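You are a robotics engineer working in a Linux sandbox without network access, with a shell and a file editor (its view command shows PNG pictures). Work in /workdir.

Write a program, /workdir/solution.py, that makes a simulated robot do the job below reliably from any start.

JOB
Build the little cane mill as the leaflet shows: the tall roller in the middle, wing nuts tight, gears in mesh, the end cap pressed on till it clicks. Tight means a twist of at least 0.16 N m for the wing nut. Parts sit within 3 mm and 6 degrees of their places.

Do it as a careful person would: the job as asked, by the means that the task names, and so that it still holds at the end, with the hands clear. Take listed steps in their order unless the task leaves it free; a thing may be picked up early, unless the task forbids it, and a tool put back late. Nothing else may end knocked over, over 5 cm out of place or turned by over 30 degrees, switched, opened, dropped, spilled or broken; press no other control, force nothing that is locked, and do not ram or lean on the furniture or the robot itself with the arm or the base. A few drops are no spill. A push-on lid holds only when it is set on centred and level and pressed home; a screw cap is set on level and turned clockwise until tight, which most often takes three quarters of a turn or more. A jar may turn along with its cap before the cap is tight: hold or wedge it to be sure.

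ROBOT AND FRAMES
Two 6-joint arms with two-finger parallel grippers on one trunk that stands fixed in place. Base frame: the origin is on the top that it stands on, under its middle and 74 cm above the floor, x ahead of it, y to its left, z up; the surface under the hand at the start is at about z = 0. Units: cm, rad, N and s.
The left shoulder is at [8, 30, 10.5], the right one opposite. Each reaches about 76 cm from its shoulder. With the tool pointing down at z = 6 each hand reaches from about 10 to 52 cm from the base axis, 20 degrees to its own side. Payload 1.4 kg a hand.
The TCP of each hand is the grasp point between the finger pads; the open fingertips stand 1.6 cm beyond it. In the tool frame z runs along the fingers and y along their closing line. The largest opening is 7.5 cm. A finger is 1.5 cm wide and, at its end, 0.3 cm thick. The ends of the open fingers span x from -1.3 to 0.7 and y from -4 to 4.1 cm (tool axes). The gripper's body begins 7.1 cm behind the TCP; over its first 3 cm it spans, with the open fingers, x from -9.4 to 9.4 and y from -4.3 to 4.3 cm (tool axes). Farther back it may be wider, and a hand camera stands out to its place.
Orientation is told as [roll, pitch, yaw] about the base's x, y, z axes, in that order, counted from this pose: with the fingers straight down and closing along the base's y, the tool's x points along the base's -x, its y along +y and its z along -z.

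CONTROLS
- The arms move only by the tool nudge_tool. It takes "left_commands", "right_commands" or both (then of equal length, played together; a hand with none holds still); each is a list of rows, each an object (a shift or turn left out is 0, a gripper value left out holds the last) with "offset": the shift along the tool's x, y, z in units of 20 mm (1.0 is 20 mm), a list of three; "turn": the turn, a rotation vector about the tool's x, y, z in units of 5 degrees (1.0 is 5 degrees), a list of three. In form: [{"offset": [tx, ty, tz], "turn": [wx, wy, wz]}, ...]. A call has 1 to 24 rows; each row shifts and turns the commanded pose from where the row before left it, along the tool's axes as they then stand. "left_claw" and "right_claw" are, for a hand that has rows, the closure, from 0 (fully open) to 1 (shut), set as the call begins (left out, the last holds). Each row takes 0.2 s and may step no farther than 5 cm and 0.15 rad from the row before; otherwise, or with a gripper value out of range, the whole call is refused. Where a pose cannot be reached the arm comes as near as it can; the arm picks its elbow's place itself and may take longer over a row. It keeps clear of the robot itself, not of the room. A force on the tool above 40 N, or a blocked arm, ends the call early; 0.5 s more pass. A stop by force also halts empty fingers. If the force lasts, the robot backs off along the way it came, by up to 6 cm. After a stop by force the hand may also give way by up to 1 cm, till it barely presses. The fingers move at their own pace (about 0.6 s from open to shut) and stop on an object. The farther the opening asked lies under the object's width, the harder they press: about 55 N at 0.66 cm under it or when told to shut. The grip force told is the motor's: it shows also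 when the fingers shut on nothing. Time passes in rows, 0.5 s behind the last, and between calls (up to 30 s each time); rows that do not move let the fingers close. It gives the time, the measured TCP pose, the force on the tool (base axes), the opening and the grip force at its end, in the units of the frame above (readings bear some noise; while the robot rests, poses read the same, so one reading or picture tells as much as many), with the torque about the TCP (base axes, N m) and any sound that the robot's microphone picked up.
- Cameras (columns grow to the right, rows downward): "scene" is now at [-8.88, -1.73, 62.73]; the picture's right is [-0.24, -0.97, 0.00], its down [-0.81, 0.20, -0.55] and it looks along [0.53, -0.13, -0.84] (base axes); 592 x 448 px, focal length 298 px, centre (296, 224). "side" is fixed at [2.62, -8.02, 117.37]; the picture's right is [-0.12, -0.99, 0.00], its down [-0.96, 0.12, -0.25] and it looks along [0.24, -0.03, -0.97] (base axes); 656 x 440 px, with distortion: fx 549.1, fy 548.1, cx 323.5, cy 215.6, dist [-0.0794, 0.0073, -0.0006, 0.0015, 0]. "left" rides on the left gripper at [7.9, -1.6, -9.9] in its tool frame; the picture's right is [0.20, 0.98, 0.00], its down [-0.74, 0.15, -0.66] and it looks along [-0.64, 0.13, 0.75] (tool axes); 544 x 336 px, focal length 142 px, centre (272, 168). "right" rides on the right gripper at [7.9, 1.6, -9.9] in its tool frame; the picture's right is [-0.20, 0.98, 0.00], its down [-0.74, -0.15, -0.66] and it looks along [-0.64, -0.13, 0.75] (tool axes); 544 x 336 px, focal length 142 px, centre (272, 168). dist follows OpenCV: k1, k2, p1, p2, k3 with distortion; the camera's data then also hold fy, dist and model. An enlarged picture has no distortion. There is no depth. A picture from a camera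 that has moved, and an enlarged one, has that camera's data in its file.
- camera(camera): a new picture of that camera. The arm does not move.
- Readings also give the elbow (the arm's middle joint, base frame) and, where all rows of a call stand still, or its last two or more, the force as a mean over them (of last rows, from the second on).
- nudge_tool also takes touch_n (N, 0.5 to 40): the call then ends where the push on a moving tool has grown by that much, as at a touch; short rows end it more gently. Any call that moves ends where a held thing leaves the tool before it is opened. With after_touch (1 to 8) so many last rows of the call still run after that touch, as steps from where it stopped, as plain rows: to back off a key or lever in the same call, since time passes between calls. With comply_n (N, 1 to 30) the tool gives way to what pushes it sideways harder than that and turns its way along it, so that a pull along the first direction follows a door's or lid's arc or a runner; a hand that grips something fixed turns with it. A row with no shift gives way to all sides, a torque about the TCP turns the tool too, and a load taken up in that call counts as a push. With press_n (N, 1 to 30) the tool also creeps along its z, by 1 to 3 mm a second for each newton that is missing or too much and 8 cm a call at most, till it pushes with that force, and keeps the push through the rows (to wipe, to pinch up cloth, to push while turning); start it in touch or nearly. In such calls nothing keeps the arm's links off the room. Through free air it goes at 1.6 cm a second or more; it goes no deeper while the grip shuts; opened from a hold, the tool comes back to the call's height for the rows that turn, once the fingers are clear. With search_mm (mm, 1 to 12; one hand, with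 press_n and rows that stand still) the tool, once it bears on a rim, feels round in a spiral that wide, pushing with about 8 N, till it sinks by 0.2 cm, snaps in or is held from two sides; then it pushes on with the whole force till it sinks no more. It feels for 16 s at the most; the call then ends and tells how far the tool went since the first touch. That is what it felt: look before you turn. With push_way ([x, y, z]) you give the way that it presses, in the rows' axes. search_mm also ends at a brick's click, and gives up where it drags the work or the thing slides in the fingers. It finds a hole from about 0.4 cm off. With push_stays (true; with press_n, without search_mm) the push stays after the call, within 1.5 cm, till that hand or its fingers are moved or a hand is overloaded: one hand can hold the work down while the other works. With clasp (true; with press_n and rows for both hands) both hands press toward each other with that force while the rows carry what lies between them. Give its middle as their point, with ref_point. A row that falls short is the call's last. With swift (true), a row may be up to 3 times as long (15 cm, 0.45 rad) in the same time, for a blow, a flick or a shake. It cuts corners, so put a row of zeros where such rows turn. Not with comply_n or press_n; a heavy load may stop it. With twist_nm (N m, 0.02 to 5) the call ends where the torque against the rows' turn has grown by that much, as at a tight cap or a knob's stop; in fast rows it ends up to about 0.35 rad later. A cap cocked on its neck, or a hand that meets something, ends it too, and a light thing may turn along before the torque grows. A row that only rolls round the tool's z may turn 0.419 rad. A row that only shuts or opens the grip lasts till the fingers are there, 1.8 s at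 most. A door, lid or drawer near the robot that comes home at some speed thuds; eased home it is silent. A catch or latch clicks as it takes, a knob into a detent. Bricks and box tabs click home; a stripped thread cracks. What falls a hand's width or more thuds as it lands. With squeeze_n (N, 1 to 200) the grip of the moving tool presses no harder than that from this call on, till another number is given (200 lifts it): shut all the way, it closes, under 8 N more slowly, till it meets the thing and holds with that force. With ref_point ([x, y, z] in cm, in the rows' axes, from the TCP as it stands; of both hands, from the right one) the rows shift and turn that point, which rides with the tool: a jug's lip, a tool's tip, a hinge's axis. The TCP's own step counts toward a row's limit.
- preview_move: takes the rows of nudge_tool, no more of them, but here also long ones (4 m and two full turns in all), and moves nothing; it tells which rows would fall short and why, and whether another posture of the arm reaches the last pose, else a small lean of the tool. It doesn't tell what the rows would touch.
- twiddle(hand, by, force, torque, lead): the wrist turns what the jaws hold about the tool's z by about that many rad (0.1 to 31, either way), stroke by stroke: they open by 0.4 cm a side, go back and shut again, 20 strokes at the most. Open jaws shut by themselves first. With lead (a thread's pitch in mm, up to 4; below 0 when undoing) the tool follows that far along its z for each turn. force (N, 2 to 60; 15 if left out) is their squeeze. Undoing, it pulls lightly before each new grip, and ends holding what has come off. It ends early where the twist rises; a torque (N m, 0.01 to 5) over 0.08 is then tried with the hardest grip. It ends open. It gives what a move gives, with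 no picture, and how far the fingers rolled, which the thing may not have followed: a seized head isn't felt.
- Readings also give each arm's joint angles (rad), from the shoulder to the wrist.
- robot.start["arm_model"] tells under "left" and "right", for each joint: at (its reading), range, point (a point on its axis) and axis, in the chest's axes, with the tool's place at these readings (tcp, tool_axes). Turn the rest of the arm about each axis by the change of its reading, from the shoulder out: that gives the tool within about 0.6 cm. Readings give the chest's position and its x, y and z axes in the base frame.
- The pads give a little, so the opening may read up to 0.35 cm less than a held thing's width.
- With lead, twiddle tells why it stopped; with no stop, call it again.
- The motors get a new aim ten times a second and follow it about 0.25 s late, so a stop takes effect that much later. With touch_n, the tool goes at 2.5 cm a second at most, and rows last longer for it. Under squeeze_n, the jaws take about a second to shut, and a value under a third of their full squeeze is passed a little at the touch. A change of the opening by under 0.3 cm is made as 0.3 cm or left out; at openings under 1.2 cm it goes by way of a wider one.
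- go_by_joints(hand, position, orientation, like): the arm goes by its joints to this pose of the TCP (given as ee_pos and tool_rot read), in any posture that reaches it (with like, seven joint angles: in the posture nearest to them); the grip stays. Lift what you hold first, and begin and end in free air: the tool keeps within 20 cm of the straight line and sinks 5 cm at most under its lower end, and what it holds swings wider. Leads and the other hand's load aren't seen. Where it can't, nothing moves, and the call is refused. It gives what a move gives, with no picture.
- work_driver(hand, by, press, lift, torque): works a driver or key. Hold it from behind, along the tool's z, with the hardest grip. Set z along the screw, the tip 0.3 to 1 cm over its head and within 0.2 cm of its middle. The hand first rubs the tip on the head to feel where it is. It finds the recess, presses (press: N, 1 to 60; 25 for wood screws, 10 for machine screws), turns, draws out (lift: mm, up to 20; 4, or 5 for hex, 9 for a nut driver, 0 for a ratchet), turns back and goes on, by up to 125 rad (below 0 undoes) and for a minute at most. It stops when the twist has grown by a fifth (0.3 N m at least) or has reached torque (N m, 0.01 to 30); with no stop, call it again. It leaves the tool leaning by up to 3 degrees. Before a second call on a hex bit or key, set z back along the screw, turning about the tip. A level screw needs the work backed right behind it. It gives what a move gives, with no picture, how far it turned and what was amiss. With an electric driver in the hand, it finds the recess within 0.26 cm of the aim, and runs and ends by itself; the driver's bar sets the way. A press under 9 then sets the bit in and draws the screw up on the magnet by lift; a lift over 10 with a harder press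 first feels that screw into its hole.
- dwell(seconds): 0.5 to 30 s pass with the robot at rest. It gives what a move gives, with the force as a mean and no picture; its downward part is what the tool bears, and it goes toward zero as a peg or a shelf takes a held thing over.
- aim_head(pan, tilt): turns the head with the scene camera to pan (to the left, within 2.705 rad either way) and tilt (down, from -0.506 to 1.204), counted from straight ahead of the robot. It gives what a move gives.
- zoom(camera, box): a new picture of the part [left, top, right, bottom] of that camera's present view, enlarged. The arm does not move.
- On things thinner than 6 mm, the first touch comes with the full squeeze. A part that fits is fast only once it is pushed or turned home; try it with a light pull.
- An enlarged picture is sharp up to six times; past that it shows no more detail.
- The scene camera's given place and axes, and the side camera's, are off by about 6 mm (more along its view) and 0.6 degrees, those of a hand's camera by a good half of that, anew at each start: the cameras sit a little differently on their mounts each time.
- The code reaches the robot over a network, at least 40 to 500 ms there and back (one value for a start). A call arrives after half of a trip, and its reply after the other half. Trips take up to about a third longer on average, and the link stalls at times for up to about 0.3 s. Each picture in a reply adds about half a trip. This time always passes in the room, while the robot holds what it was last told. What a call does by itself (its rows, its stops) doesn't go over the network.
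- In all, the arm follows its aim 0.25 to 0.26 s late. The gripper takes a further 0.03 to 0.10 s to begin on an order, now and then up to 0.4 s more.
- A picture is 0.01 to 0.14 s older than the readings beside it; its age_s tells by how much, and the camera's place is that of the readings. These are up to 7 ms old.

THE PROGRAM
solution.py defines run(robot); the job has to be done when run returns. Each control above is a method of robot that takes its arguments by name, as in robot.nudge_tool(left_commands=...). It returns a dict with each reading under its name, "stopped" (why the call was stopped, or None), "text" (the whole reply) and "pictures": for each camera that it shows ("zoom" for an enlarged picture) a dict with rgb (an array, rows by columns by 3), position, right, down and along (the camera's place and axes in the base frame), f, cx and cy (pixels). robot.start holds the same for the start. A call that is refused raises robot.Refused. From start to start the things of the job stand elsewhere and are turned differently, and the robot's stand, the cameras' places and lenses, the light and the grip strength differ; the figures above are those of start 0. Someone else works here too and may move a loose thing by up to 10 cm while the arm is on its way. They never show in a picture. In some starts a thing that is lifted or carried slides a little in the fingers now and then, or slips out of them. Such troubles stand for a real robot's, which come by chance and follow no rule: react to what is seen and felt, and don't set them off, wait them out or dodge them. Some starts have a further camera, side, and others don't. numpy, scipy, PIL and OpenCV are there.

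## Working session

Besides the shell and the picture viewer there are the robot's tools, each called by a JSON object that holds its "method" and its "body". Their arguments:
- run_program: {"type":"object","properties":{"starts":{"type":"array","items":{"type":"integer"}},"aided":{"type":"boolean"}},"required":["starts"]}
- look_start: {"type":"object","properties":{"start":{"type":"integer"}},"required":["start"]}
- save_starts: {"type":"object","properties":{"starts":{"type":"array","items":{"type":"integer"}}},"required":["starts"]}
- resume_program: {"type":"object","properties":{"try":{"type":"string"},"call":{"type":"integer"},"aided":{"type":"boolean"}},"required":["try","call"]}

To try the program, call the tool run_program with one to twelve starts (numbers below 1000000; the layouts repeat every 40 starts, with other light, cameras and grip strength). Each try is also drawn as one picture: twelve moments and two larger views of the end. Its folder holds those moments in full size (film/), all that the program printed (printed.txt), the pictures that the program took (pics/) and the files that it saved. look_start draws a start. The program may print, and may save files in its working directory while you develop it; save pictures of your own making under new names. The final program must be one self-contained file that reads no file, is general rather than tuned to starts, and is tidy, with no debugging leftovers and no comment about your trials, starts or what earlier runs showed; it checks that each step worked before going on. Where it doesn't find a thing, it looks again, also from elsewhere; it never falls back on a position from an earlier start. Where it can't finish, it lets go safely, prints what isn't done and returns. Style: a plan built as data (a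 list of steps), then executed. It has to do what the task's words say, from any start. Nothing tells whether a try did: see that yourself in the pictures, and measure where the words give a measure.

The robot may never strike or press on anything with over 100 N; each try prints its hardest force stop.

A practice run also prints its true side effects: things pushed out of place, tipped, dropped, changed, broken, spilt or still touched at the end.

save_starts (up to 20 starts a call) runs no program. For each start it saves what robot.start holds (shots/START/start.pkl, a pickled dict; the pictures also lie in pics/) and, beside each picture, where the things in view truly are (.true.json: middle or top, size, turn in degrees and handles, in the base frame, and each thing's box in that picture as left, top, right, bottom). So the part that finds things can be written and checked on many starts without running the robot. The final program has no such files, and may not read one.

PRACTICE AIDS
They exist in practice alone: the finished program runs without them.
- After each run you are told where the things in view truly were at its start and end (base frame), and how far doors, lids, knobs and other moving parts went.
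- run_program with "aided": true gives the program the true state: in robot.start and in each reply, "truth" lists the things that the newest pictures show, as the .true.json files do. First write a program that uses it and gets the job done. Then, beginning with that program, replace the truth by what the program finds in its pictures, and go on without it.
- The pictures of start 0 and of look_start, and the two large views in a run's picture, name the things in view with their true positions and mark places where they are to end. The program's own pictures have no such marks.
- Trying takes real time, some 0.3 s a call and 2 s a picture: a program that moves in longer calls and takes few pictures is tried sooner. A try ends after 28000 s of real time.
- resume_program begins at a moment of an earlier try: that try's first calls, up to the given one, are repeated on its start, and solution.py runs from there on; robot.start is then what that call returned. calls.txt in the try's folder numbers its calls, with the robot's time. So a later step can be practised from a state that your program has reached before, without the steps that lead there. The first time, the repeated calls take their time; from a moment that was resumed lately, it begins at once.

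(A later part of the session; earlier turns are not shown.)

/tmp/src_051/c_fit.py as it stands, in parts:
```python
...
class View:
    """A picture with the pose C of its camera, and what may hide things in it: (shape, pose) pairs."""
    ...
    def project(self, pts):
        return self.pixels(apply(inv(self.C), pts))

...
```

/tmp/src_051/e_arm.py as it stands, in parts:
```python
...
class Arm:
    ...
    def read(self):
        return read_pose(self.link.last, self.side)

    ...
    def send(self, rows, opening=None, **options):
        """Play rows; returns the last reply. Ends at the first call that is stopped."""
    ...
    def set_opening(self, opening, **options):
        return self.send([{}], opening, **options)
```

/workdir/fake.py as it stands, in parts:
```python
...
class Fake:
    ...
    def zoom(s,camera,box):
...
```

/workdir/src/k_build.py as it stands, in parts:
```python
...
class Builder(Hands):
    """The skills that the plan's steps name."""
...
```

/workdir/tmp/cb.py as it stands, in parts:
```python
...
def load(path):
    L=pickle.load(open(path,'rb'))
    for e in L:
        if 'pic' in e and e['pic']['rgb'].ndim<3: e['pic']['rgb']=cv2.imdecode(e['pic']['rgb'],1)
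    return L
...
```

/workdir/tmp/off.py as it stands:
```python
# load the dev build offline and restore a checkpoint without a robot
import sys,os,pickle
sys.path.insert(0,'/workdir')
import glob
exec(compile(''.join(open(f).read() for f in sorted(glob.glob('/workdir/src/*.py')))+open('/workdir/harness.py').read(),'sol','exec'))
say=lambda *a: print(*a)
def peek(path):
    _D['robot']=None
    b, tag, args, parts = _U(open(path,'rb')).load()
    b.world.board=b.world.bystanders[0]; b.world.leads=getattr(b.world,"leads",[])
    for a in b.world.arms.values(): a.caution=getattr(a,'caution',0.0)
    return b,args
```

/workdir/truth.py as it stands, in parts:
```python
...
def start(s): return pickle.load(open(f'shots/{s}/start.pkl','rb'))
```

View /workdir/tmp/m.jpg

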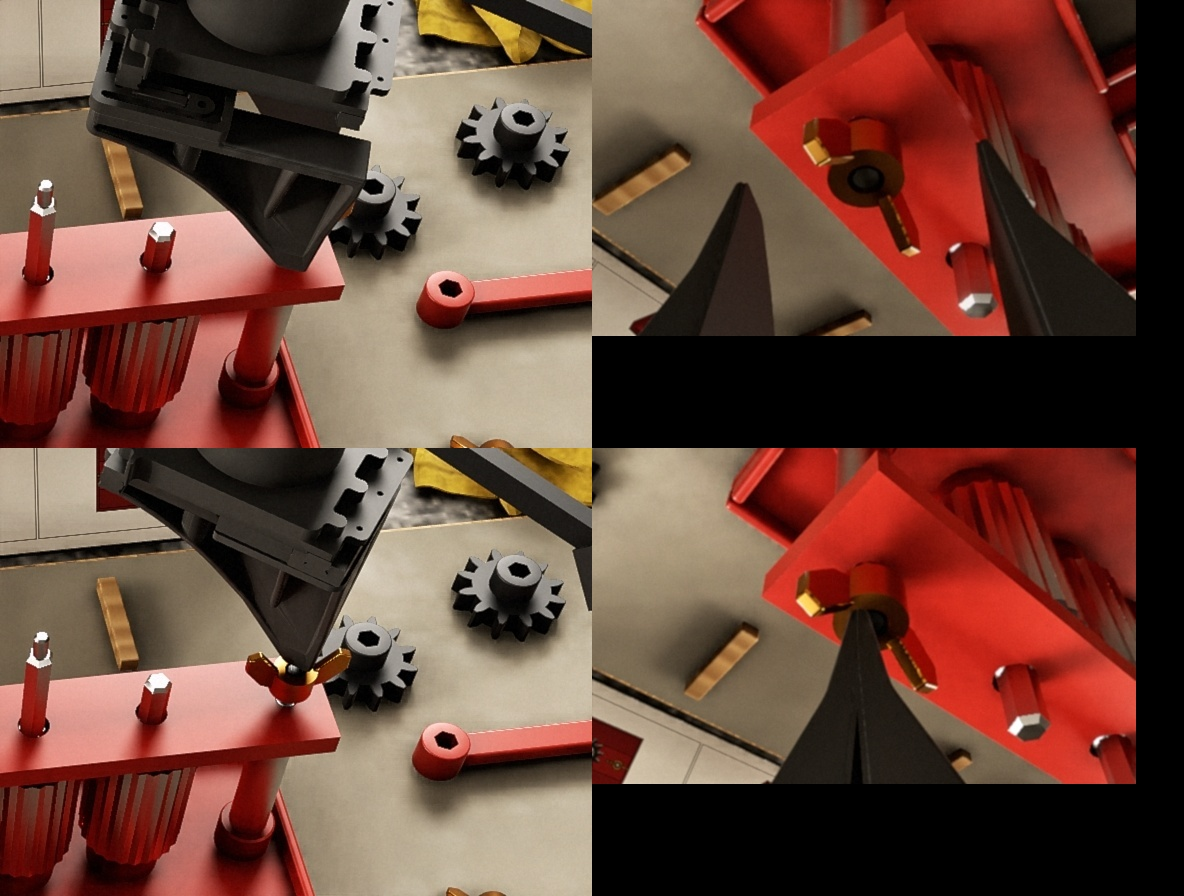

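```bash
cd /workdir && export OMP_NUM_THREADS=1 OPENBLAS_NUM_THREADS=1 && cat src/b_shape.py src/c_fit.py | head -430; ls runs/053_start254/pics | tail; cat runs/053_start254/calls.txt | tail -14
```

```text
# ---------------------------------------------------------------- shapes: solids and their edges

GREY, COLOURED, OUTLINE = 0, 1, 2
CHANNEL_WEIGHTS = np.array([[1.0, 1.0, 1.0], [0.45, 1.6, 1.6], [0.1, 1.8, 0.6]], np.float32)


def polygon(r, n, first=0.0):
    a = first + np.arange(n) * 2 * math.pi / n
    return np.column_stack([r * np.cos(a), r * np.sin(a)])


class Shape:
    """A union of cylinders and convex blocks, with the edges that a picture shows of it."""

    def __init__(self, step=0.12, paint=GREY):
        self.step, self.paint = step, paint
        self.samples, self.sides, self.rods, self.blocks, self.hulls = [], [], [], [], []

    def _add(self, pts, dirs, paint=None, mouth=(0, 0, 0, 0)):
        tail = np.tile([*mouth, self.paint if paint is None else paint], (len(pts), 1))
        self.samples.append(np.hstack([pts, np.broadcast_to(dirs, pts.shape), tail]))

    def line(self, a, b, paint=None):
        a, b = np.asarray(a, float), np.asarray(b, float)
        n = max(1, round(np.linalg.norm(b - a) / self.step))
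        self._add(a + np.outer((np.arange(n) + 0.5) / n, b - a), unit(b - a), paint)

    def loop(self, pts, paint=None):
        for a, b in zip(pts, np.roll(pts, -1, 0)):
            self.line(a, b, paint)

    def circle(self, r, z, at=(0, 0), mouth=None, step=None):
        """A round edge; with mouth = (radius, z) it lies in a recess and shows only through that."""
        n = max(16, round(2 * math.pi * r / (step or self.step)))
        a = (np.arange(n) + 0.5) * 2 * math.pi / n
        c, s = np.cos(a), np.sin(a)
        pts = np.column_stack([at[0] + r * c, at[1] + r * s, np.full(n, z)])
        self._add(pts, np.column_stack([-s, c, 0 * a]), None, (*at, mouth[1], mouth[0]) if mouth else (0, 0, 0, 0))

    def rod(self, a, b, r, solid=True, sides=True, paint=None):
        a, b = np.asarray(a, float), np.asarray(b, float)
        u, length = unit(b - a), np.linalg.norm(b - a)
        if solid:
            self.rods.append([*a, *u, length, r])
            ring = polygon(r, 16) @ rot(swing(Z, u))[:, :2].T
            self.hulls.append(np.vstack([a + ring, b + ring]))
        if sides:
            n = max(1, round(length / self.step))
            for s in (np.arange(n) + 0.5) / n:
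                self.sides.append([*(a + s * (b - a)), *u, r, self.paint if paint is None else paint])

    def drum(self, r, z0, z1, at=(0, 0), rims=(True, True), sides=True, step=None):
        self.rod((*at, z0), (*at, z1), r, sides=sides)
        for z, drawn in zip((z0, z1), rims):
            if drawn:
                self.circle(r, z, at, step=step)

    def block(self, bottom, top, edges=True):
        """A convex solid between two faces whose corners match."""
        bottom, top = np.asarray(bottom, float), np.asarray(top, float)
        corners = np.vstack([bottom, top])
        planes = np.unique(np.round(spatial.ConvexHull(corners).equations, 4), axis=0)
        self.blocks.append(planes)
        self.hulls.append(corners)
        if edges:
            self.loop(bottom)
            self.loop(top)
            for a, b in zip(bottom, top):
                self.line(a, b)

    def prism(self, outline, z0, z1, edges=True):
        self.block([(*p, z0) for p in outline], [(*p, z1) for p in outline], edges)

    def box(self, x0, x1, y0, y1, z0, z1, edges=True):
        self.prism([(x0, y0), (x1, y0), (x1, y1), (x0, y1)], z0, z1, edges)

    def finish(self):
        self.samples = np.vstack(self.samples) if self.samples else np.zeros((0, 11))
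        self.sides, self.rods = np.reshape(self.sides, (-1, 8)), np.reshape(self.rods, (-1, 8))
        most = max([len(b) for b in self.blocks], default=1)
        self.blocks = np.reshape([np.resize(b, (most, 4)) for b in self.blocks], (-1, most, 4))
        ends = np.vstack(self.hulls + [self.samples[:, :3]])
        self.centre, self.half = (ends.min(0) + ends.max(0)) / 2, (ends.max(0) - ends.min(0)) / 2
        self.radius = np.linalg.norm(self.half)
        return self

    def crossed(self, start, way, grow=-0.03, ahead=1.0):
        """Which of the rays start + t * way, 0 < t < ahead, pass through the solid."""
        hit = np.zeros(len(start), bool)
        if len(self.rods):
            a, u, length, r = self.rods[:, :3], self.rods[:, 3:6], self.rods[:, 6], self.rods[:, 7] + grow
            oz, dz = start @ u.T - (a * u).sum(1), way @ u.T
            dz = np.where(abs(dz) < 1e-9, 1e-9, dz)
            A = np.maximum((way * way).sum(1)[:, None] - dz * dz, 1e-9)
            B = (start * way).sum(1)[:, None] - way @ a.T - oz * dz
            C = (start * start).sum(1)[:, None] - 2 * start @ a.T + (a * a).sum(1) - oz * oz - r * r
            root = np.sqrt(np.maximum(B * B - A * C, 0))
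            t0, t1 = (-grow - oz) / dz, (length + grow - oz) / dz
            enter = np.maximum(np.maximum((-B - root) / A, np.minimum(t0, t1)), 0)
            leave = np.minimum(np.minimum((-B + root) / A, np.maximum(t0, t1)), ahead)
            hit |= (enter < leave).any(1)
        if len(self.blocks):
            normals = self.blocks[..., :3].reshape(-1, 3)
            size = (len(start),) + self.blocks.shape[:2]
            out = (start @ normals.T).reshape(size) + self.blocks[..., 3] - grow
            rate = (way @ normals.T).reshape(size)
            rate = np.where(abs(rate) < 1e-9, 1e-9, rate)
            t = -out / rate
            enter = np.where(rate < 0, t, 0).max(2)
            leave = np.where(rate > 0, t, ahead).min(2)
            hit |= (np.maximum(enter, 0) < np.minimum(leave, ahead)).any(1)
        return hit

    def distance(self, pts):
        """How far points lie from the solid (for blocks, at least how far); negative inside."""
        best = np.full(len(pts), np.inf)
        if len(self.rods):
            a, u, length, r = self.rods[:, :3], self.rods[:, 3:6], self.rods[:, 6], self.rods[:, 7]
            z = pts @ u.T - (a * u).sum(1)
            square = (pts * pts).sum(1)[:, None] - 2 * pts @ a.T + (a * a).sum(1) - z * z
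            side, end = np.sqrt(np.maximum(square, 0)) - r, np.maximum(-z, z - length)
            d = np.hypot(np.maximum(side, 0), np.maximum(end, 0)) + np.minimum(np.maximum(side, end), 0)
            best = d.min(1)
        if len(self.blocks):
            out = (pts @ self.blocks[..., :3].reshape(-1, 3).T).reshape((len(pts),) + self.blocks.shape[:2])
            best = np.minimum(best, (out + self.blocks[..., 3]).max(2).min(1))
        return best

    def edges_from(self, eye, thin=1):
        """Points, directions and paints of the edges that an eye (in the shape's frame) sees."""
        S, rods = self.samples[::thin], self.sides[::thin]
        pts, dirs, paints = S[:, :3], S[:, 3:6], S[:, 10]
        start, seen = pts.copy(), np.ones(len(S), bool)
        deep = S[:, 9] > 0
        if deep.any():
            way = eye - pts[deep]
            t = (S[deep, 8] - pts[deep, 2]) / np.where(abs(way[:, 2]) < 1e-6, 1e-6, way[:, 2])
            start[deep] += t[:, None] * way
            seen[deep] = (t > 0) & (np.linalg.norm(start[deep, :2] - S[deep, 6:8], axis=1) < S[deep, 9])
        if len(rods):
            u, r = rods[:, 3:6], rods[:, 6:7]
            e = eye - rods[:, :3]
            e -= (e * u).sum(1)[:, None] * u
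            far = np.maximum(np.linalg.norm(e, axis=1)[:, None], 1e-6)
            k = np.minimum(r / far, 1)
            near, aside = rods[:, :3] + r * k * e / far, r * np.sqrt(1 - k * k) * cross(u, e / far)
            limbs = np.vstack([near + aside, near - aside])
            pts, start = np.vstack([pts, limbs]), np.vstack([start, limbs])
            dirs, paints = np.vstack([dirs, u, u]), np.hstack([paints, rods[:, 7], rods[:, 7]])
            seen = np.hstack([seen, k[:, 0] < 1, k[:, 0] < 1])
        seen &= ~self.crossed(start, eye - start)
        rim = seen & (paints == OUTLINE)
        seen[rim] = ~self.crossed(pts[rim], pts[rim] - eye)
        return pts[seen], dirs[seen], paints[seen].astype(int)


# ---------------------------------------------------------------- fitting shapes to pictures


class View:
    """A picture with the pose C of its camera, and what may hide things in it: (shape, pose) pairs."""

    def __init__(self, picture, C, camera="", covers=(), grey=None):
        self.rgb = np.ascontiguousarray(picture["rgb"][..., :3])
        self.f, self.centre = picture["f"], np.array([picture["cx"], picture["cy"]]) - 0.5
        self.C, self.camera, self.covers = C, camera, list(covers)
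        self.size = np.array(self.rgb.shape[1::-1])
        self.grey, self._levels = grey, {}

    def level(self, blur):
        """Brightness and two colour differences, smoothed."""
        if blur not in self._levels:
            mix = np.array([[0.33, 0.4, 0.27], [0.6, -0.6, 0.0], [0.25, 0.35, -0.6]], np.float32)
            self._levels[blur] = cv2.GaussianBlur(self.rgb.astype(np.float32) @ mix.T, (0, 0), blur)
        return self._levels[blur]

    def pixels(self, seen):
        """Pixels of points given in the camera's frame."""
        return self.f * seen[..., :2] / np.maximum(seen[..., 2:], 0.5) + self.centre

    def project(self, pts):
        return self.pixels(apply(inv(self.C), pts))

    def scale(self, point):
        """Pixels to the cm at a point."""
        return self.f / max(apply(inv(self.C), point)[2], 1.0)

    def inside(self, uv, margin=3):
        return ((uv > margin) & (uv < self.size - 1 - margin)).all(-1)


def camera_pose(picture):
    R = np.column_stack([picture["right"], picture["down"], picture["along"]])
    left, _, right = np.linalg.svd(R)
    return pose(picture["position"], left @ right)


def covered(pts, eye, covers, grow=0.05):
    """Which world points the (shape, pose) pairs hide from the eye."""
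    hidden = np.zeros(len(pts), bool)
    if not len(pts):
        return hidden
    way = eye - pts
    square = (way * way).sum(1)
    for shape, T in covers:
        off = apply(T, shape.centre) - pts
        t = np.clip((off * way).sum(1) / square, 0, 1)
        near = ~hidden & (np.linalg.norm(off - t[:, None] * way, axis=1) < shape.radius + 0.3)
        if near.any():
            lift = pts[near] + way[near] * (0.25 / np.sqrt(square[near]))[:, None]
            hidden[near] = shape.crossed(apply(inv(T), lift), way[near] @ T[:3, :3], grow)
    return hidden


class Unknown:
    """A pose to be found: a first guess, and how far it may shift (cm) and turn (degrees)."""

    def __init__(self, T, shift, turn, axes=None, about=None):
        self.guess, self.T, self.x = T, T, np.zeros(6)
        axes = np.eye(3) if axes is None else axes
        self.about = T[:3, 3] if about is None else np.asarray(about, float)
        self.spread = np.zeros((6, 6))
        self.spread[:3, :3] = axes * shift
        self.spread[3:, 3:] = axes * np.multiply(turn, DEG)

    def at(self, x):
        d = self.spread @ x
        return shifted(turned(self.guess, d[3:], self.about), d[:3])


class Sighting:
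    """A shape in a view. Its pose and the camera's are chains of fixed and unknown poses."""

    def __init__(self, view, shape, links, camera=None, covers=(), most=450, weight=1.0, pitch=2.5):
        self.view, self.shape, self.links = view, shape, links
        self.camera = camera or [view.C]
        self.covers, self.most, self.weight, self.pitch, self.length = list(covers), most, weight, pitch, 0.0

    @staticmethod
    def _product(links):
        T = np.eye(4)
        for link in links:
            T = T @ (link.T if isinstance(link, Unknown) else link)
        return T

    def relative(self):
        return inv(self._product(self.camera)) @ self._product(self.links)

    def trace(self, hide=True):
        """The visible edge points in the camera's frame, their pixels, normals and paints."""
        view, C, T = self.view, self._product(self.camera), self._product(self.links)
        M = inv(C) @ T
        eye = inv(M)[:3, 3]
        spacing = self.shape.step * view.f / max(np.linalg.norm(eye - self.shape.centre), 5)
        thin = max(1, int(self.pitch / spacing))
        pts, dirs, paints = self.shape.edges_from(eye, thin)
        seen, dirs = apply(M, pts), dirs @ M[:3, :3].T
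        uv = view.pixels(seen)
        along = dirs[:, :2] - seen[:, :2] * dirs[:, 2:] / np.maximum(seen[:, 2:], 0.5)
        length = np.linalg.norm(along, axis=1)
        keep = np.flatnonzero((seen[:, 2] > 2) & view.inside(uv) & (length > 0.2))
        if hide:
            keep = keep[~covered(apply(T, pts[keep]), C[:3, 3], self.covers)]
            keep = keep[~covered(apply(view.C, seen[keep]), view.C[:3, 3], view.covers, 0.15)]
        self.length = length[keep].clip(0, 1).sum() * thin * self.shape.step
        if len(keep) > self.most:
            keep = keep[np.linspace(0, len(keep) - 1, self.most).astype(int)]
        along = along[keep] / length[keep, None]
        return seen[keep], uv[keep], np.column_stack([-along[:, 1], along[:, 0]]), paints[keep]


PROFILE = 14


def edge_profiles(view, uv, normals, paints, pitch):
    """How strong an edge of the right direction is at each step along the normals, from 0 to 1."""
    image = view.level(0.7 if pitch < 1.3 else 1.2 if pitch < 2.6 else 2.4)
    steps = np.arange(-PROFILE - 1, PROFILE + 2) * pitch
    along = np.column_stack([normals[:, 1], -normals[:, 0]]) * max(1.6, pitch)
    at = uv[:, None, None] + along[:, None, None] * np.array([-1, 0, 1])[:, None, None]
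    at = (at + normals[:, None, None] * steps[:, None]).reshape(len(uv), -1, 2).astype(np.float32)
    strip = cv2.remap(image, at, None, cv2.INTER_LINEAR, borderMode=cv2.BORDER_REPLICATE)
    strip = strip.reshape(len(uv), 3, -1, 3)
    light = strip[:, 1, 1:-1, 0]
    strip = strip * CHANNEL_WEIGHTS[paints][:, None, None]
    across = np.linalg.norm((strip[:, :, 2:] - strip[:, :, :-2]).mean(1), axis=-1) / (2 * min(pitch, 1.5))
    askew = np.linalg.norm(strip[:, 2, 1:-1] - strip[:, 0, 1:-1], axis=-1) / (2 * max(1.6, pitch))
    clutter = ndimage.uniform_filter1d(askew, 7, axis=1)
    clean = np.maximum(across - 0.7 * askew, 0)
    return across, clean / (clean + 1.5 + 0.02 * light + 1.5 * clutter)


def edge_peaks(across, strength):
    """Sub-step places of the edges along each profile, and their strengths (0 where there is none)."""
    low, mid, high = across[:, :-2], across[:, 1:-1], across[:, 2:]
    peak = (mid >= low) & (mid > high)
    bend = np.where(peak, low - 2 * mid + high, -1) - 1e-6
    places = np.arange(-PROFILE + 1, PROFILE) + np.where(peak, 0.5 * (low - high) / bend, 0)
    nearby = ndimage.maximum_filter1d(mid, 9, axis=1) + 1e-6
    return places, np.where(peak, strength[:, 1:-1] ** 2 * np.sqrt(mid / nearby), 0)


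class Fit:
    """Moves the unknown poses till the shapes' edges lie on those of the pictures."""

    def __init__(self, sightings, unknowns):
        self.sightings, self.unknowns = sightings, unknowns
        self.x = np.concatenate([unknown.x for unknown in unknowns])
        self.cov = np.eye(len(self.x))
        self.rng = np.random.default_rng(0)
        self.support, self.counts = [0.0] * len(sightings), [0] * len(sightings)

    def _set(self, x):
        for i, unknown in enumerate(self.unknowns):
            unknown.x = x[6 * i:6 * i + 6]
            unknown.T = unknown.at(unknown.x)

    def _twists(self):
        """For each sighting, how its shape moves in the camera's frame with each parameter."""
        now = [inv(s.relative()) for s in self.sightings]
        twists = np.zeros((len(now), 6, len(self.x)))
        for k in range(len(self.x)):
            self._set(self.x + 1e-4 * (np.arange(len(self.x)) == k))
            for i, s in enumerate(self.sightings):
                D = s.relative() @ now[i]
                twists[i, :, k] = D[0, 3], D[1, 3], D[2, 3], D[2, 1], D[0, 2], D[1, 0]
        self._set(self.x)
        return twists * 1e4

    def _measure(self, spread):
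        """Edge profiles of all sightings, wide enough for that covariance, and their Jacobians."""
        rows = []
        for i, (s, twist) in enumerate(zip(self.sightings, self._twists())):
            seen, uv, normals, paints = s.trace()
            self.counts[i] = len(uv)
            if not len(uv):
                continue
            push = np.column_stack([normals, -(normals * seen[:, :2]).sum(1) / seen[:, 2]]) * s.view.f / seen[:, 2:]
            J = np.hstack([push, cross(seen, push)]) @ twist
            reach = 2.5 * np.sqrt(((J @ spread) * J).sum(1).mean())
            pitch = float(np.clip(reach / PROFILE, 0.8, 8))
            places, power = edge_peaks(*edge_profiles(s.view, uv, normals, paints, pitch))
            rows.append((J / pitch, places, power, np.full(len(uv), s.weight), np.full(len(uv), i)))
        return [np.concatenate(column) for column in zip(*rows)] if rows else None

    def _search(self, J, places, power, weight, spread):
        """The best step among random ones, drawn ever closer round the best so far."""
        few = slice(None, None, max(1, len(J) // 500))
        field = np.pad(ndimage.gaussian_filter1d(power[few], 0.9, axis=1) * 2.25, ((0, 0), (1, 1)))
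        field = (np.minimum(field, 0.6) * weight[few, None]).astype(np.float32)
        Jf, base = J[few].astype(np.float32), np.arange(len(field))[:, None] * field.shape[1]
        root = np.linalg.cholesky(spread + 1e-9 * np.eye(len(spread)))

        def merit(steps):
            index = np.clip(Jf @ steps.T.astype(np.float32) + PROFILE + 0.5, 0, field.shape[1] - 1).astype(np.int32)
            return field.ravel()[base + index].sum(0) - 0.002 * len(field) * ((self.x + steps) ** 2).sum(1)

        pool = np.vstack([0 * self.x, self.rng.standard_normal((1500, len(self.x))) @ root.T])
        for scale, kept in ((0.5, 40), (0.3, 20), (0.2, 12), (0.1, 6)):
            best = pool[np.argsort(-merit(pool))[:kept]]
            noise = self.rng.standard_normal((kept * (700 // kept), len(self.x))) @ root.T
            pool = np.vstack([best, np.repeat(best, 700 // kept, 0) + scale * noise])
        return pool[np.argmax(merit(pool))]

    def _settle(self, J, places, power, weight, step, widths):
        for width in widths:
            pull = power * np.exp(-0.5 * ((places - (J @ step)[:, None]) / width) ** 2)
            target = places[np.arange(len(J)), pull.argmax(1)]
            w = weight * pull.max(1) / (pull.max(1) + 0.15) / (2.5 * width) ** 2
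            H = J.T @ (J * w[:, None]) + np.eye(len(step))
            step = np.linalg.solve(H, J.T @ (w * target) - self.x)
        self.cov = np.linalg.inv(H)
        return step

    def run(self, scales=(1.0, 0.35, 0.0)):
        """One round for each scale of the search (in units of the first guess's spread; 0: none)."""
        for scale in scales:
            spread = scale ** 2 * np.eye(len(self.x))
            measured = self._measure(spread)
            if measured is None:
                break
            J, places, power, weight, owner = measured
            step = self._search(J, places, power, weight, spread) if scale else 0 * self.x
            step = self._settle(J, places, power, weight, step, (1.6, 1.2, 1.2, 0.9, 0.9, 0.9))
            self.x = self.x + step
            self._set(self.x)
            hits = (np.sqrt(power) * np.exp(-0.5 * ((places - (J @ step)[:, None]) / 1.2) ** 2)).max(1)
            self.support = [hits[owner == i].mean() if n else 0.0 for i, n in enumerate(self.counts)]
        return self

    def best_of(self, starts, scales, enough=1.0):
        """Run from each of some starts, till one turns out well enough, and keep the best."""
        self.best = (-np.inf,)
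        for self.x in starts:
            self._set(self.x)
            merit = self.run(scales).score - 0.002 * (self.x ** 2).sum()
            if merit > self.best[0]:
                self.best = (merit, self.x, self.cov, self.support, list(self.counts))
            if merit > enough:
                break
        _, self.x, self.cov, self.support, self.counts = self.best
        self._set(self.x)
        return self

    def hunt(self, scales, tries, enough=1.0):
        """Run from ever new starts, round the first guess and round the best fit so far."""
        def starts(first):
            for attempt in range(tries):
                jump = self.rng.standard_normal(len(first)) * scales[0]
                yield first + 0.8 * jump * bool(attempt) if attempt % 2 == 0 else self.best[1] + 0.4 * jump

        return self.best_of(starts(self.x), scales, enough)

    def score_of(self, sightings):
        """The share of their edges that the pictures bear out."""
        counts = [count * (s in sightings) for s, count in zip(self.sightings, self.counts)]
        return float(np.dot(self.support, counts) / max(sum(counts), 1))

    @property
    def score(self):
        return self.score_of(self.sightings)

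    def doubt(self, unknown):
        """The covariance of an unknown's shift and turn."""
        i = 6 * self.unknowns.index(unknown)
        return unknown.spread @ self.cov[i:i + 6, i:i + 6] @ unknown.spread.T
817_zoom.json
817_zoom.png
818_zoom.json
818_zoom.png
820_scene.json
820_scene.png
821_zoom.json
821_zoom.png
822_zoom.json
822_zoom.png
755 1045.6 s zoom
756 1047.1 s nudge_tool
757 1050.4 s nudge_tool
758 1050.7 s zoom
759 1051.1 s zoom
760 1051.5 s zoom
761 1054.0 s nudge_tool
762 1054.2 s camera
763 1054.6 s zoom
764 1055.0 s zoom
765 1057.1 s nudge_tool
766 1057.4 s camera
767 1057.8 s zoom
768 1058.2 s zoom
```

```bash
cd /workdir && cat src/a_geo.py
```

```text
import copy
import itertools
import math
import re
from contextlib import suppress
from dataclasses import astuple, dataclass
from functools import lru_cache

import cv2
import numpy as np
from scipy import ndimage, optimize, spatial
from scipy.spatial.transform import Rotation

# ---------------------------------------------------------------- rigid motions (cm, rad)

X, Y, Z = np.eye(3)
DEG = math.pi / 180
TOOL_DOWN = np.diag([-1.0, 1.0, -1.0])


def unit(v):
    v = np.asarray(v, float)
    return v / max(np.linalg.norm(v), 1e-12)


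def cross(a, b):
    a, b = np.asarray(a, float), np.asarray(b, float)
    return a[..., [1, 2, 0]] * b[..., [2, 0, 1]] - a[..., [2, 0, 1]] * b[..., [1, 2, 0]]


def rot(v):
    """Rotation matrix of a rotation vector."""
    return cv2.Rodrigues(np.asarray(v, float).reshape(3, 1))[0]


def rotvec(R):
    return Rotation.from_matrix(R[:3, :3]).as_rotvec()


def pose(p=(0, 0, 0), R=None):
    T = np.eye(4)
    T[:3, 3] = p
    if R is not None:
        T[:3, :3] = R
    return T


def spin(angle):
    return pose(R=rot(Z * angle))


def inv(T):
    return pose(-T[:3, :3].T @ T[:3, 3], T[:3, :3].T)


def apply(T, pts):
    return np.asarray(pts, float) @ T[:3, :3].T + T[:3, 3]


def shifted(T, d):
    return pose(T[:3, 3] + d, T[:3, :3])


def turned(T, v, about):
    """T turned by the rotation vector v round the point `about`."""
    R = rot(v)
    return pose(about + R @ (T[:3, 3] - about), R @ T[:3, :3])


def blend(A, B, s):
    R = A[:3, :3] @ rot(s * rotvec(A[:3, :3].T @ B[:3, :3]))
    return pose(A[:3, 3] + s * (B[:3, 3] - A[:3, 3]), R)


def gap(A, B):
    """Distance and angle between two poses."""
    return np.linalg.norm(A[:3, 3] - B[:3, 3]), np.linalg.norm(rotvec(A[:3, :3].T @ B[:3, :3]))


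def alike(A, B, far=0.7, turn=7 * DEG):
    return all(np.less(gap(A, B), (far, turn)))


def swing(a, b):
    """The shortest rotation vector that takes direction a to b."""
    axis = cross(a, b)
    if np.linalg.norm(axis) < 1e-9 and np.dot(a, b) < 0:
        return math.pi * unit(cross(a, X if abs(a[0]) < 0.9 else Y))
    return unit(axis) * math.atan2(np.linalg.norm(axis), np.dot(a, b))


def angle_between(a, b):
    return math.atan2(np.linalg.norm(cross(a, b)), np.dot(a, b))


def wrap(angle, period=2 * math.pi):
    return (angle + period / 2) % period - period / 2


def heading(v):
    return math.atan2(v[1], v[0])


def frame(p, z, y):
    """Pose at p with the given z axis, its y axis as near to y as can be."""
    z = unit(z)
    x = unit(cross(y, z))
    return pose(p, np.column_stack([x, cross(z, x), z]))


# ---------------------------------------------------------------- the arms' kinematics

ARM_BASE = {"left": np.array([6.0, 30.0, 10.5]), "right": np.array([6.0, -30.0, 10.5])}
SHOULDER_OUT, UPPER_ARM, FOREARM, FOREARM_BEND = 2.0, 26.4, 25.224, 0.2402
WRIST_LINK, HAND_LENGTH, HAND_OFFSET = 7.4, 16.63, 4.4
JOINT_LOW = np.array([-2.58, -1.53, 0.035, -1.535, -1.535, -2.059])
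JOINT_HIGH = np.array([2.58, 2.05, 3.05, 1.535, 1.535, 2.059])


def _turns(axis, a):
    R = np.zeros(np.shape(a) + (3, 3))
    i, j = (axis + 1) % 3, (axis + 2) % 3
    R[..., axis, axis] = 1
    R[..., i, i] = R[..., j, j] = np.cos(a)
    R[..., j, i] = np.sin(a)
    R[..., i, j] = -np.sin(a)
    return R


def chain(side, q):
    """Joint points (..., 6, 3), joint axes (..., 6, 3) and the tool pose (..., 4, 4)."""
    q = np.asarray(q, float)
    R1 = _turns(2, q[..., 0])
    out, across = R1[..., 0], R1[..., 1]
    up = np.broadcast_to(Z, out.shape)

    def along(angle):
        return out * np.sin(angle)[..., None] + up * np.cos(angle)[..., None]

    pitch = q[..., 1] + q[..., 2] + q[..., 3]
    base = np.broadcast_to(ARM_BASE[side], out.shape)
    shoulder = base + SHOULDER_OUT * out
    elbow = shoulder + UPPER_ARM * along(q[..., 1])
    bend = elbow + FOREARM * along(q[..., 1] + q[..., 2] - FOREARM_BEND)
    wrist = bend + WRIST_LINK * along(pitch)
    R4 = R1 @ _turns(1, pitch)
    R = R4 @ _turns(0, q[..., 4]) @ _turns(2, q[..., 5])
    T = np.zeros(q.shape[:-1] + (4, 4))
    T[..., :3, :3], T[..., 3, 3] = R, 1
    T[..., :3, 3] = wrist + HAND_LENGTH * R[..., 2] + HAND_OFFSET * R[..., 0]
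    points = np.stack([base, shoulder, elbow, bend, wrist, wrist], -2)
    axes = np.stack([up, across, across, across, R4[..., 0], R[..., 2]], -2)
    return points, axes, T


def joints_for(side, T):
    """Joint angles (..., 6) for tool poses (..., 4, 4), and how far inside their limits they lie."""
    x, z = T[..., :3, 0], T[..., :3, 2]
    w = T[..., :3, 3] - HAND_LENGTH * z - HAND_OFFSET * x - ARM_BASE[side]
    q1 = np.arctan2(w[..., 1], w[..., 0])
    c, s = np.cos(q1), np.sin(q1)
    pitch = np.arctan2(z[..., 0] * c + z[..., 1] * s, z[..., 2]) % (2 * math.pi)
    pitch = np.where(pitch > 5.5, pitch - 2 * math.pi, pitch)
    q5 = np.arcsin(np.clip(z[..., 0] * s - z[..., 1] * c, -1, 1))
    r = np.hypot(w[..., 0], w[..., 1]) - SHOULDER_OUT - WRIST_LINK * np.sin(pitch)
    h = w[..., 2] - WRIST_LINK * np.cos(pitch)
    fold = (r * r + h * h - UPPER_ARM ** 2 - FOREARM ** 2) / (2 * UPPER_ARM * FOREARM)
    knee = np.arccos(np.clip(fold, -1, 1))
    q2 = np.arctan2(r, h) - np.arctan2(FOREARM * np.sin(knee), UPPER_ARM + FOREARM * np.cos(knee))
    q3 = knee + FOREARM_BEND
    R5 = _turns(2, q1) @ _turns(1, pitch) @ _turns(0, q5)
    q6 = np.arctan2((R5[..., 1] * x).sum(-1), (R5[..., 0] * x).sum(-1))
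    q = np.stack([q1, q2, q3, pitch - q2 - q3, q5, q6], -1)
    room = np.minimum(q - JOINT_LOW, JOINT_HIGH - q).min(-1)
    return q, np.minimum(room, np.where(fold < 1, knee - 0.25, -fold))


def read_pose(reply, side):
    R = Rotation.from_euler("xyz", reply[side + "_tool_rot"]).as_matrix() @ TOOL_DOWN
    return pose(reply[side + "_ee_pos"], R)
```

```bash
cd /workdir && export OMP_NUM_THREADS=1 OPENBLAS_NUM_THREADS=1 && ls runs/053_start254/pics | tr '\n' ' '; cat > tmp/fo.py <<'EOF'
exec(open('tmp/off.py').read()); import json
b,args=peek('runs/052_start254/ck/0755.pkl')
arm=b.world.arms['right']; print(arm.errors[12:18], arm.errors[:3], b.world.arms['left'].errors[12:18])
out=[]
for f,op in (('818',5.28),('822',0.0)):
    p=json.load(open('runs/053_start254/pics/%s_zoom.json'%f)); im=cv2.imread('runs/053_start254/pics/%s_zoom.png'%f); p['rgb']=im[...,::-1]
    im=cv2.resize(im,None,fx=2,fy=2,interpolation=cv2.INTER_CUBIC)
    for M,col in ((arm.mount,(0,255,0)),(arm.drawn_mount,(255,255,0))):
        v=View(p,M)
        for s in (1,-1):
            for z0,x0,x1 in ((1.6,0.65,-0.7),):
                pts=np.array([(0.9,s*op/2,-6.3),(x0,s*op/2,z0),(x1,s*op/2,z0),(-4.5,s*op/2,-2.4)])
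                uv=v.project(pts)*2+0.5
                cv2.polylines(im,[(uv*16).astype(np.int32)],False,col,1,cv2.LINE_AA,4)
    out.append(im)
cv2.imwrite('tmp/m.jpg',np.vstack(out))
EOF
python3 tmp/fo.py
```

```text
809_zoom.json 809_zoom.png 812_zoom.json 812_zoom.png 813_zoom.json 813_zoom.png 814_zoom.json 814_zoom.png 816_scene.json 816_scene.png 817_zoom.json 817_zoom.png 818_zoom.json 818_zoom.png 820_scene.json 820_scene.png 821_zoom.json 821_zoom.png 822_zoom.json 822_zoom.png [ 0.1   0.21 -0.62  0.    0.    0.  ] [-0.21 -0.27 -0.34] [-0.23 -0.07  0.17  0.    0.    0.  ]
```

View /workdir/tmp/m.jpg

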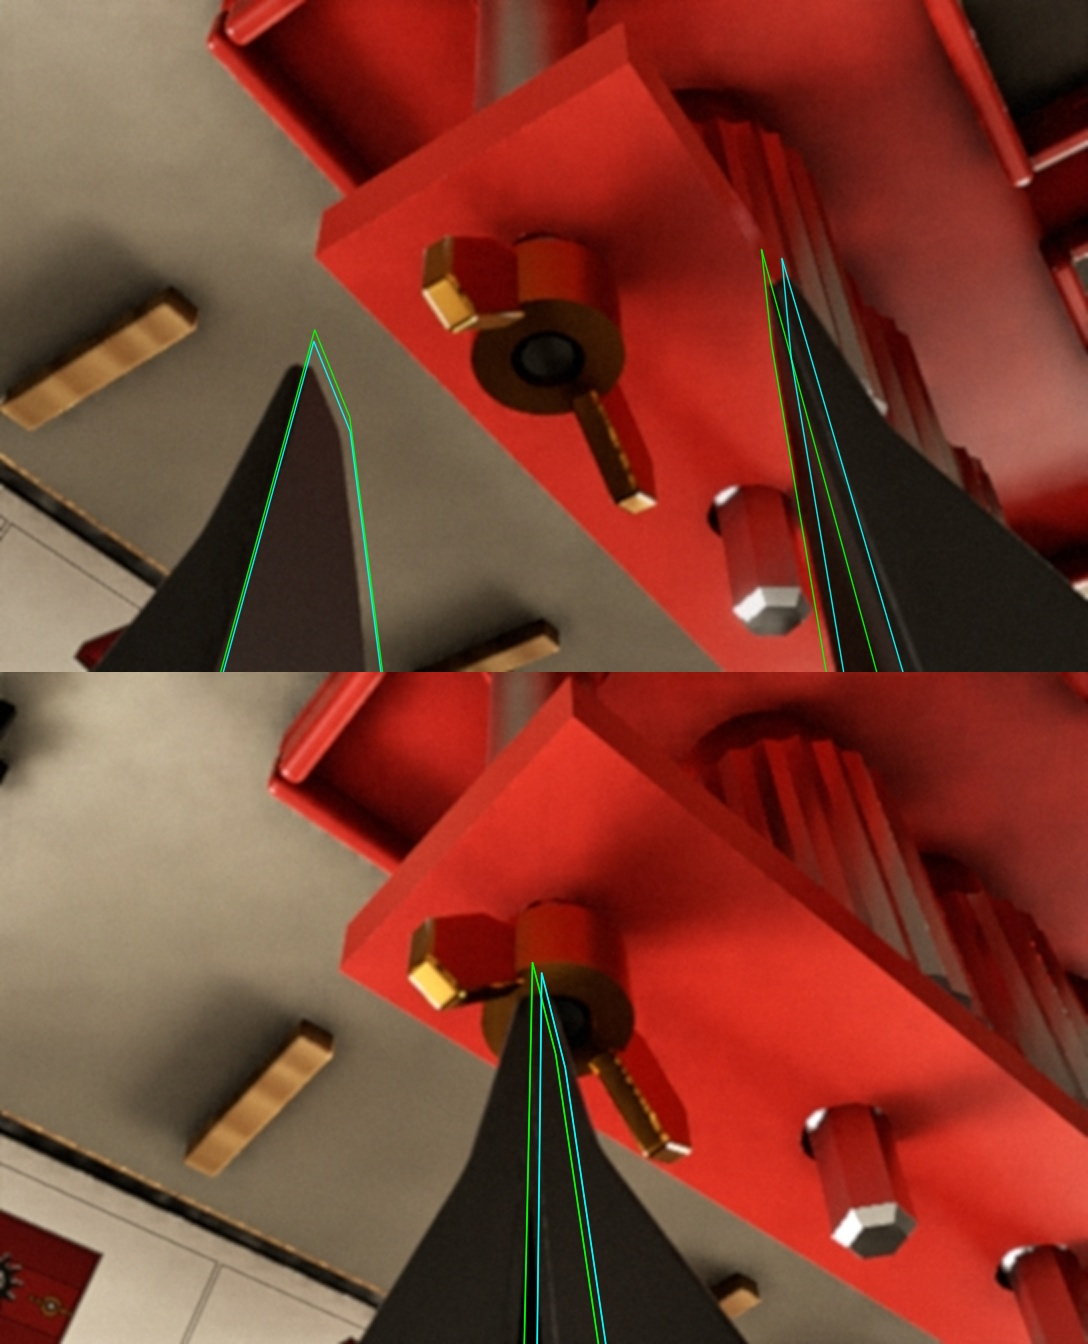

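```bash
cd /workdir && cat > exp/fing.py <<'EOF'
def experiment(robot):
    b = Builder(robot); out = []
    for op in (7.5, 4.0, 1.0):
        for side, arm in b.world.arms.items():
            if op < 7.5: arm.set_opening(op); arm.send([{}, {}])
            lens = robot.start['pictures'][side]
            uv = View(lens, arm.drawn_mount).project(np.array([0, 0, -0.6]))
            h = np.array([544, 336]) / 2 / 3.2
            uv = np.clip(uv, h, np.array([544, 336]) - h)
            p = robot.zoom(camera=side, box=[*(uv - h), *(uv + h)])['pictures']['zoom']
            out.append(dict(side=side, op=arm.opening, mount=arm.drawn_mount, pic={k: p[k] for k in ('rgb', 'f', 'cx', 'cy')}))
    pickle.dump(out, open('fing.pkl', 'wb'))
EOF
python3 build.py dev exp/fing.py; ls shots | tr '\n' ' '
```

```text
2952 lines
0 1 10 1000 1001 1002 1003 1004 1005 1006 1007 1008 1009 11 12 13 14 15 16 17 18 19 2 20 21 22 23 24 25 26 27 28 29 3 30 31 32 33 34 35 36 37 38 39 4 5 6 7 8 9 
```

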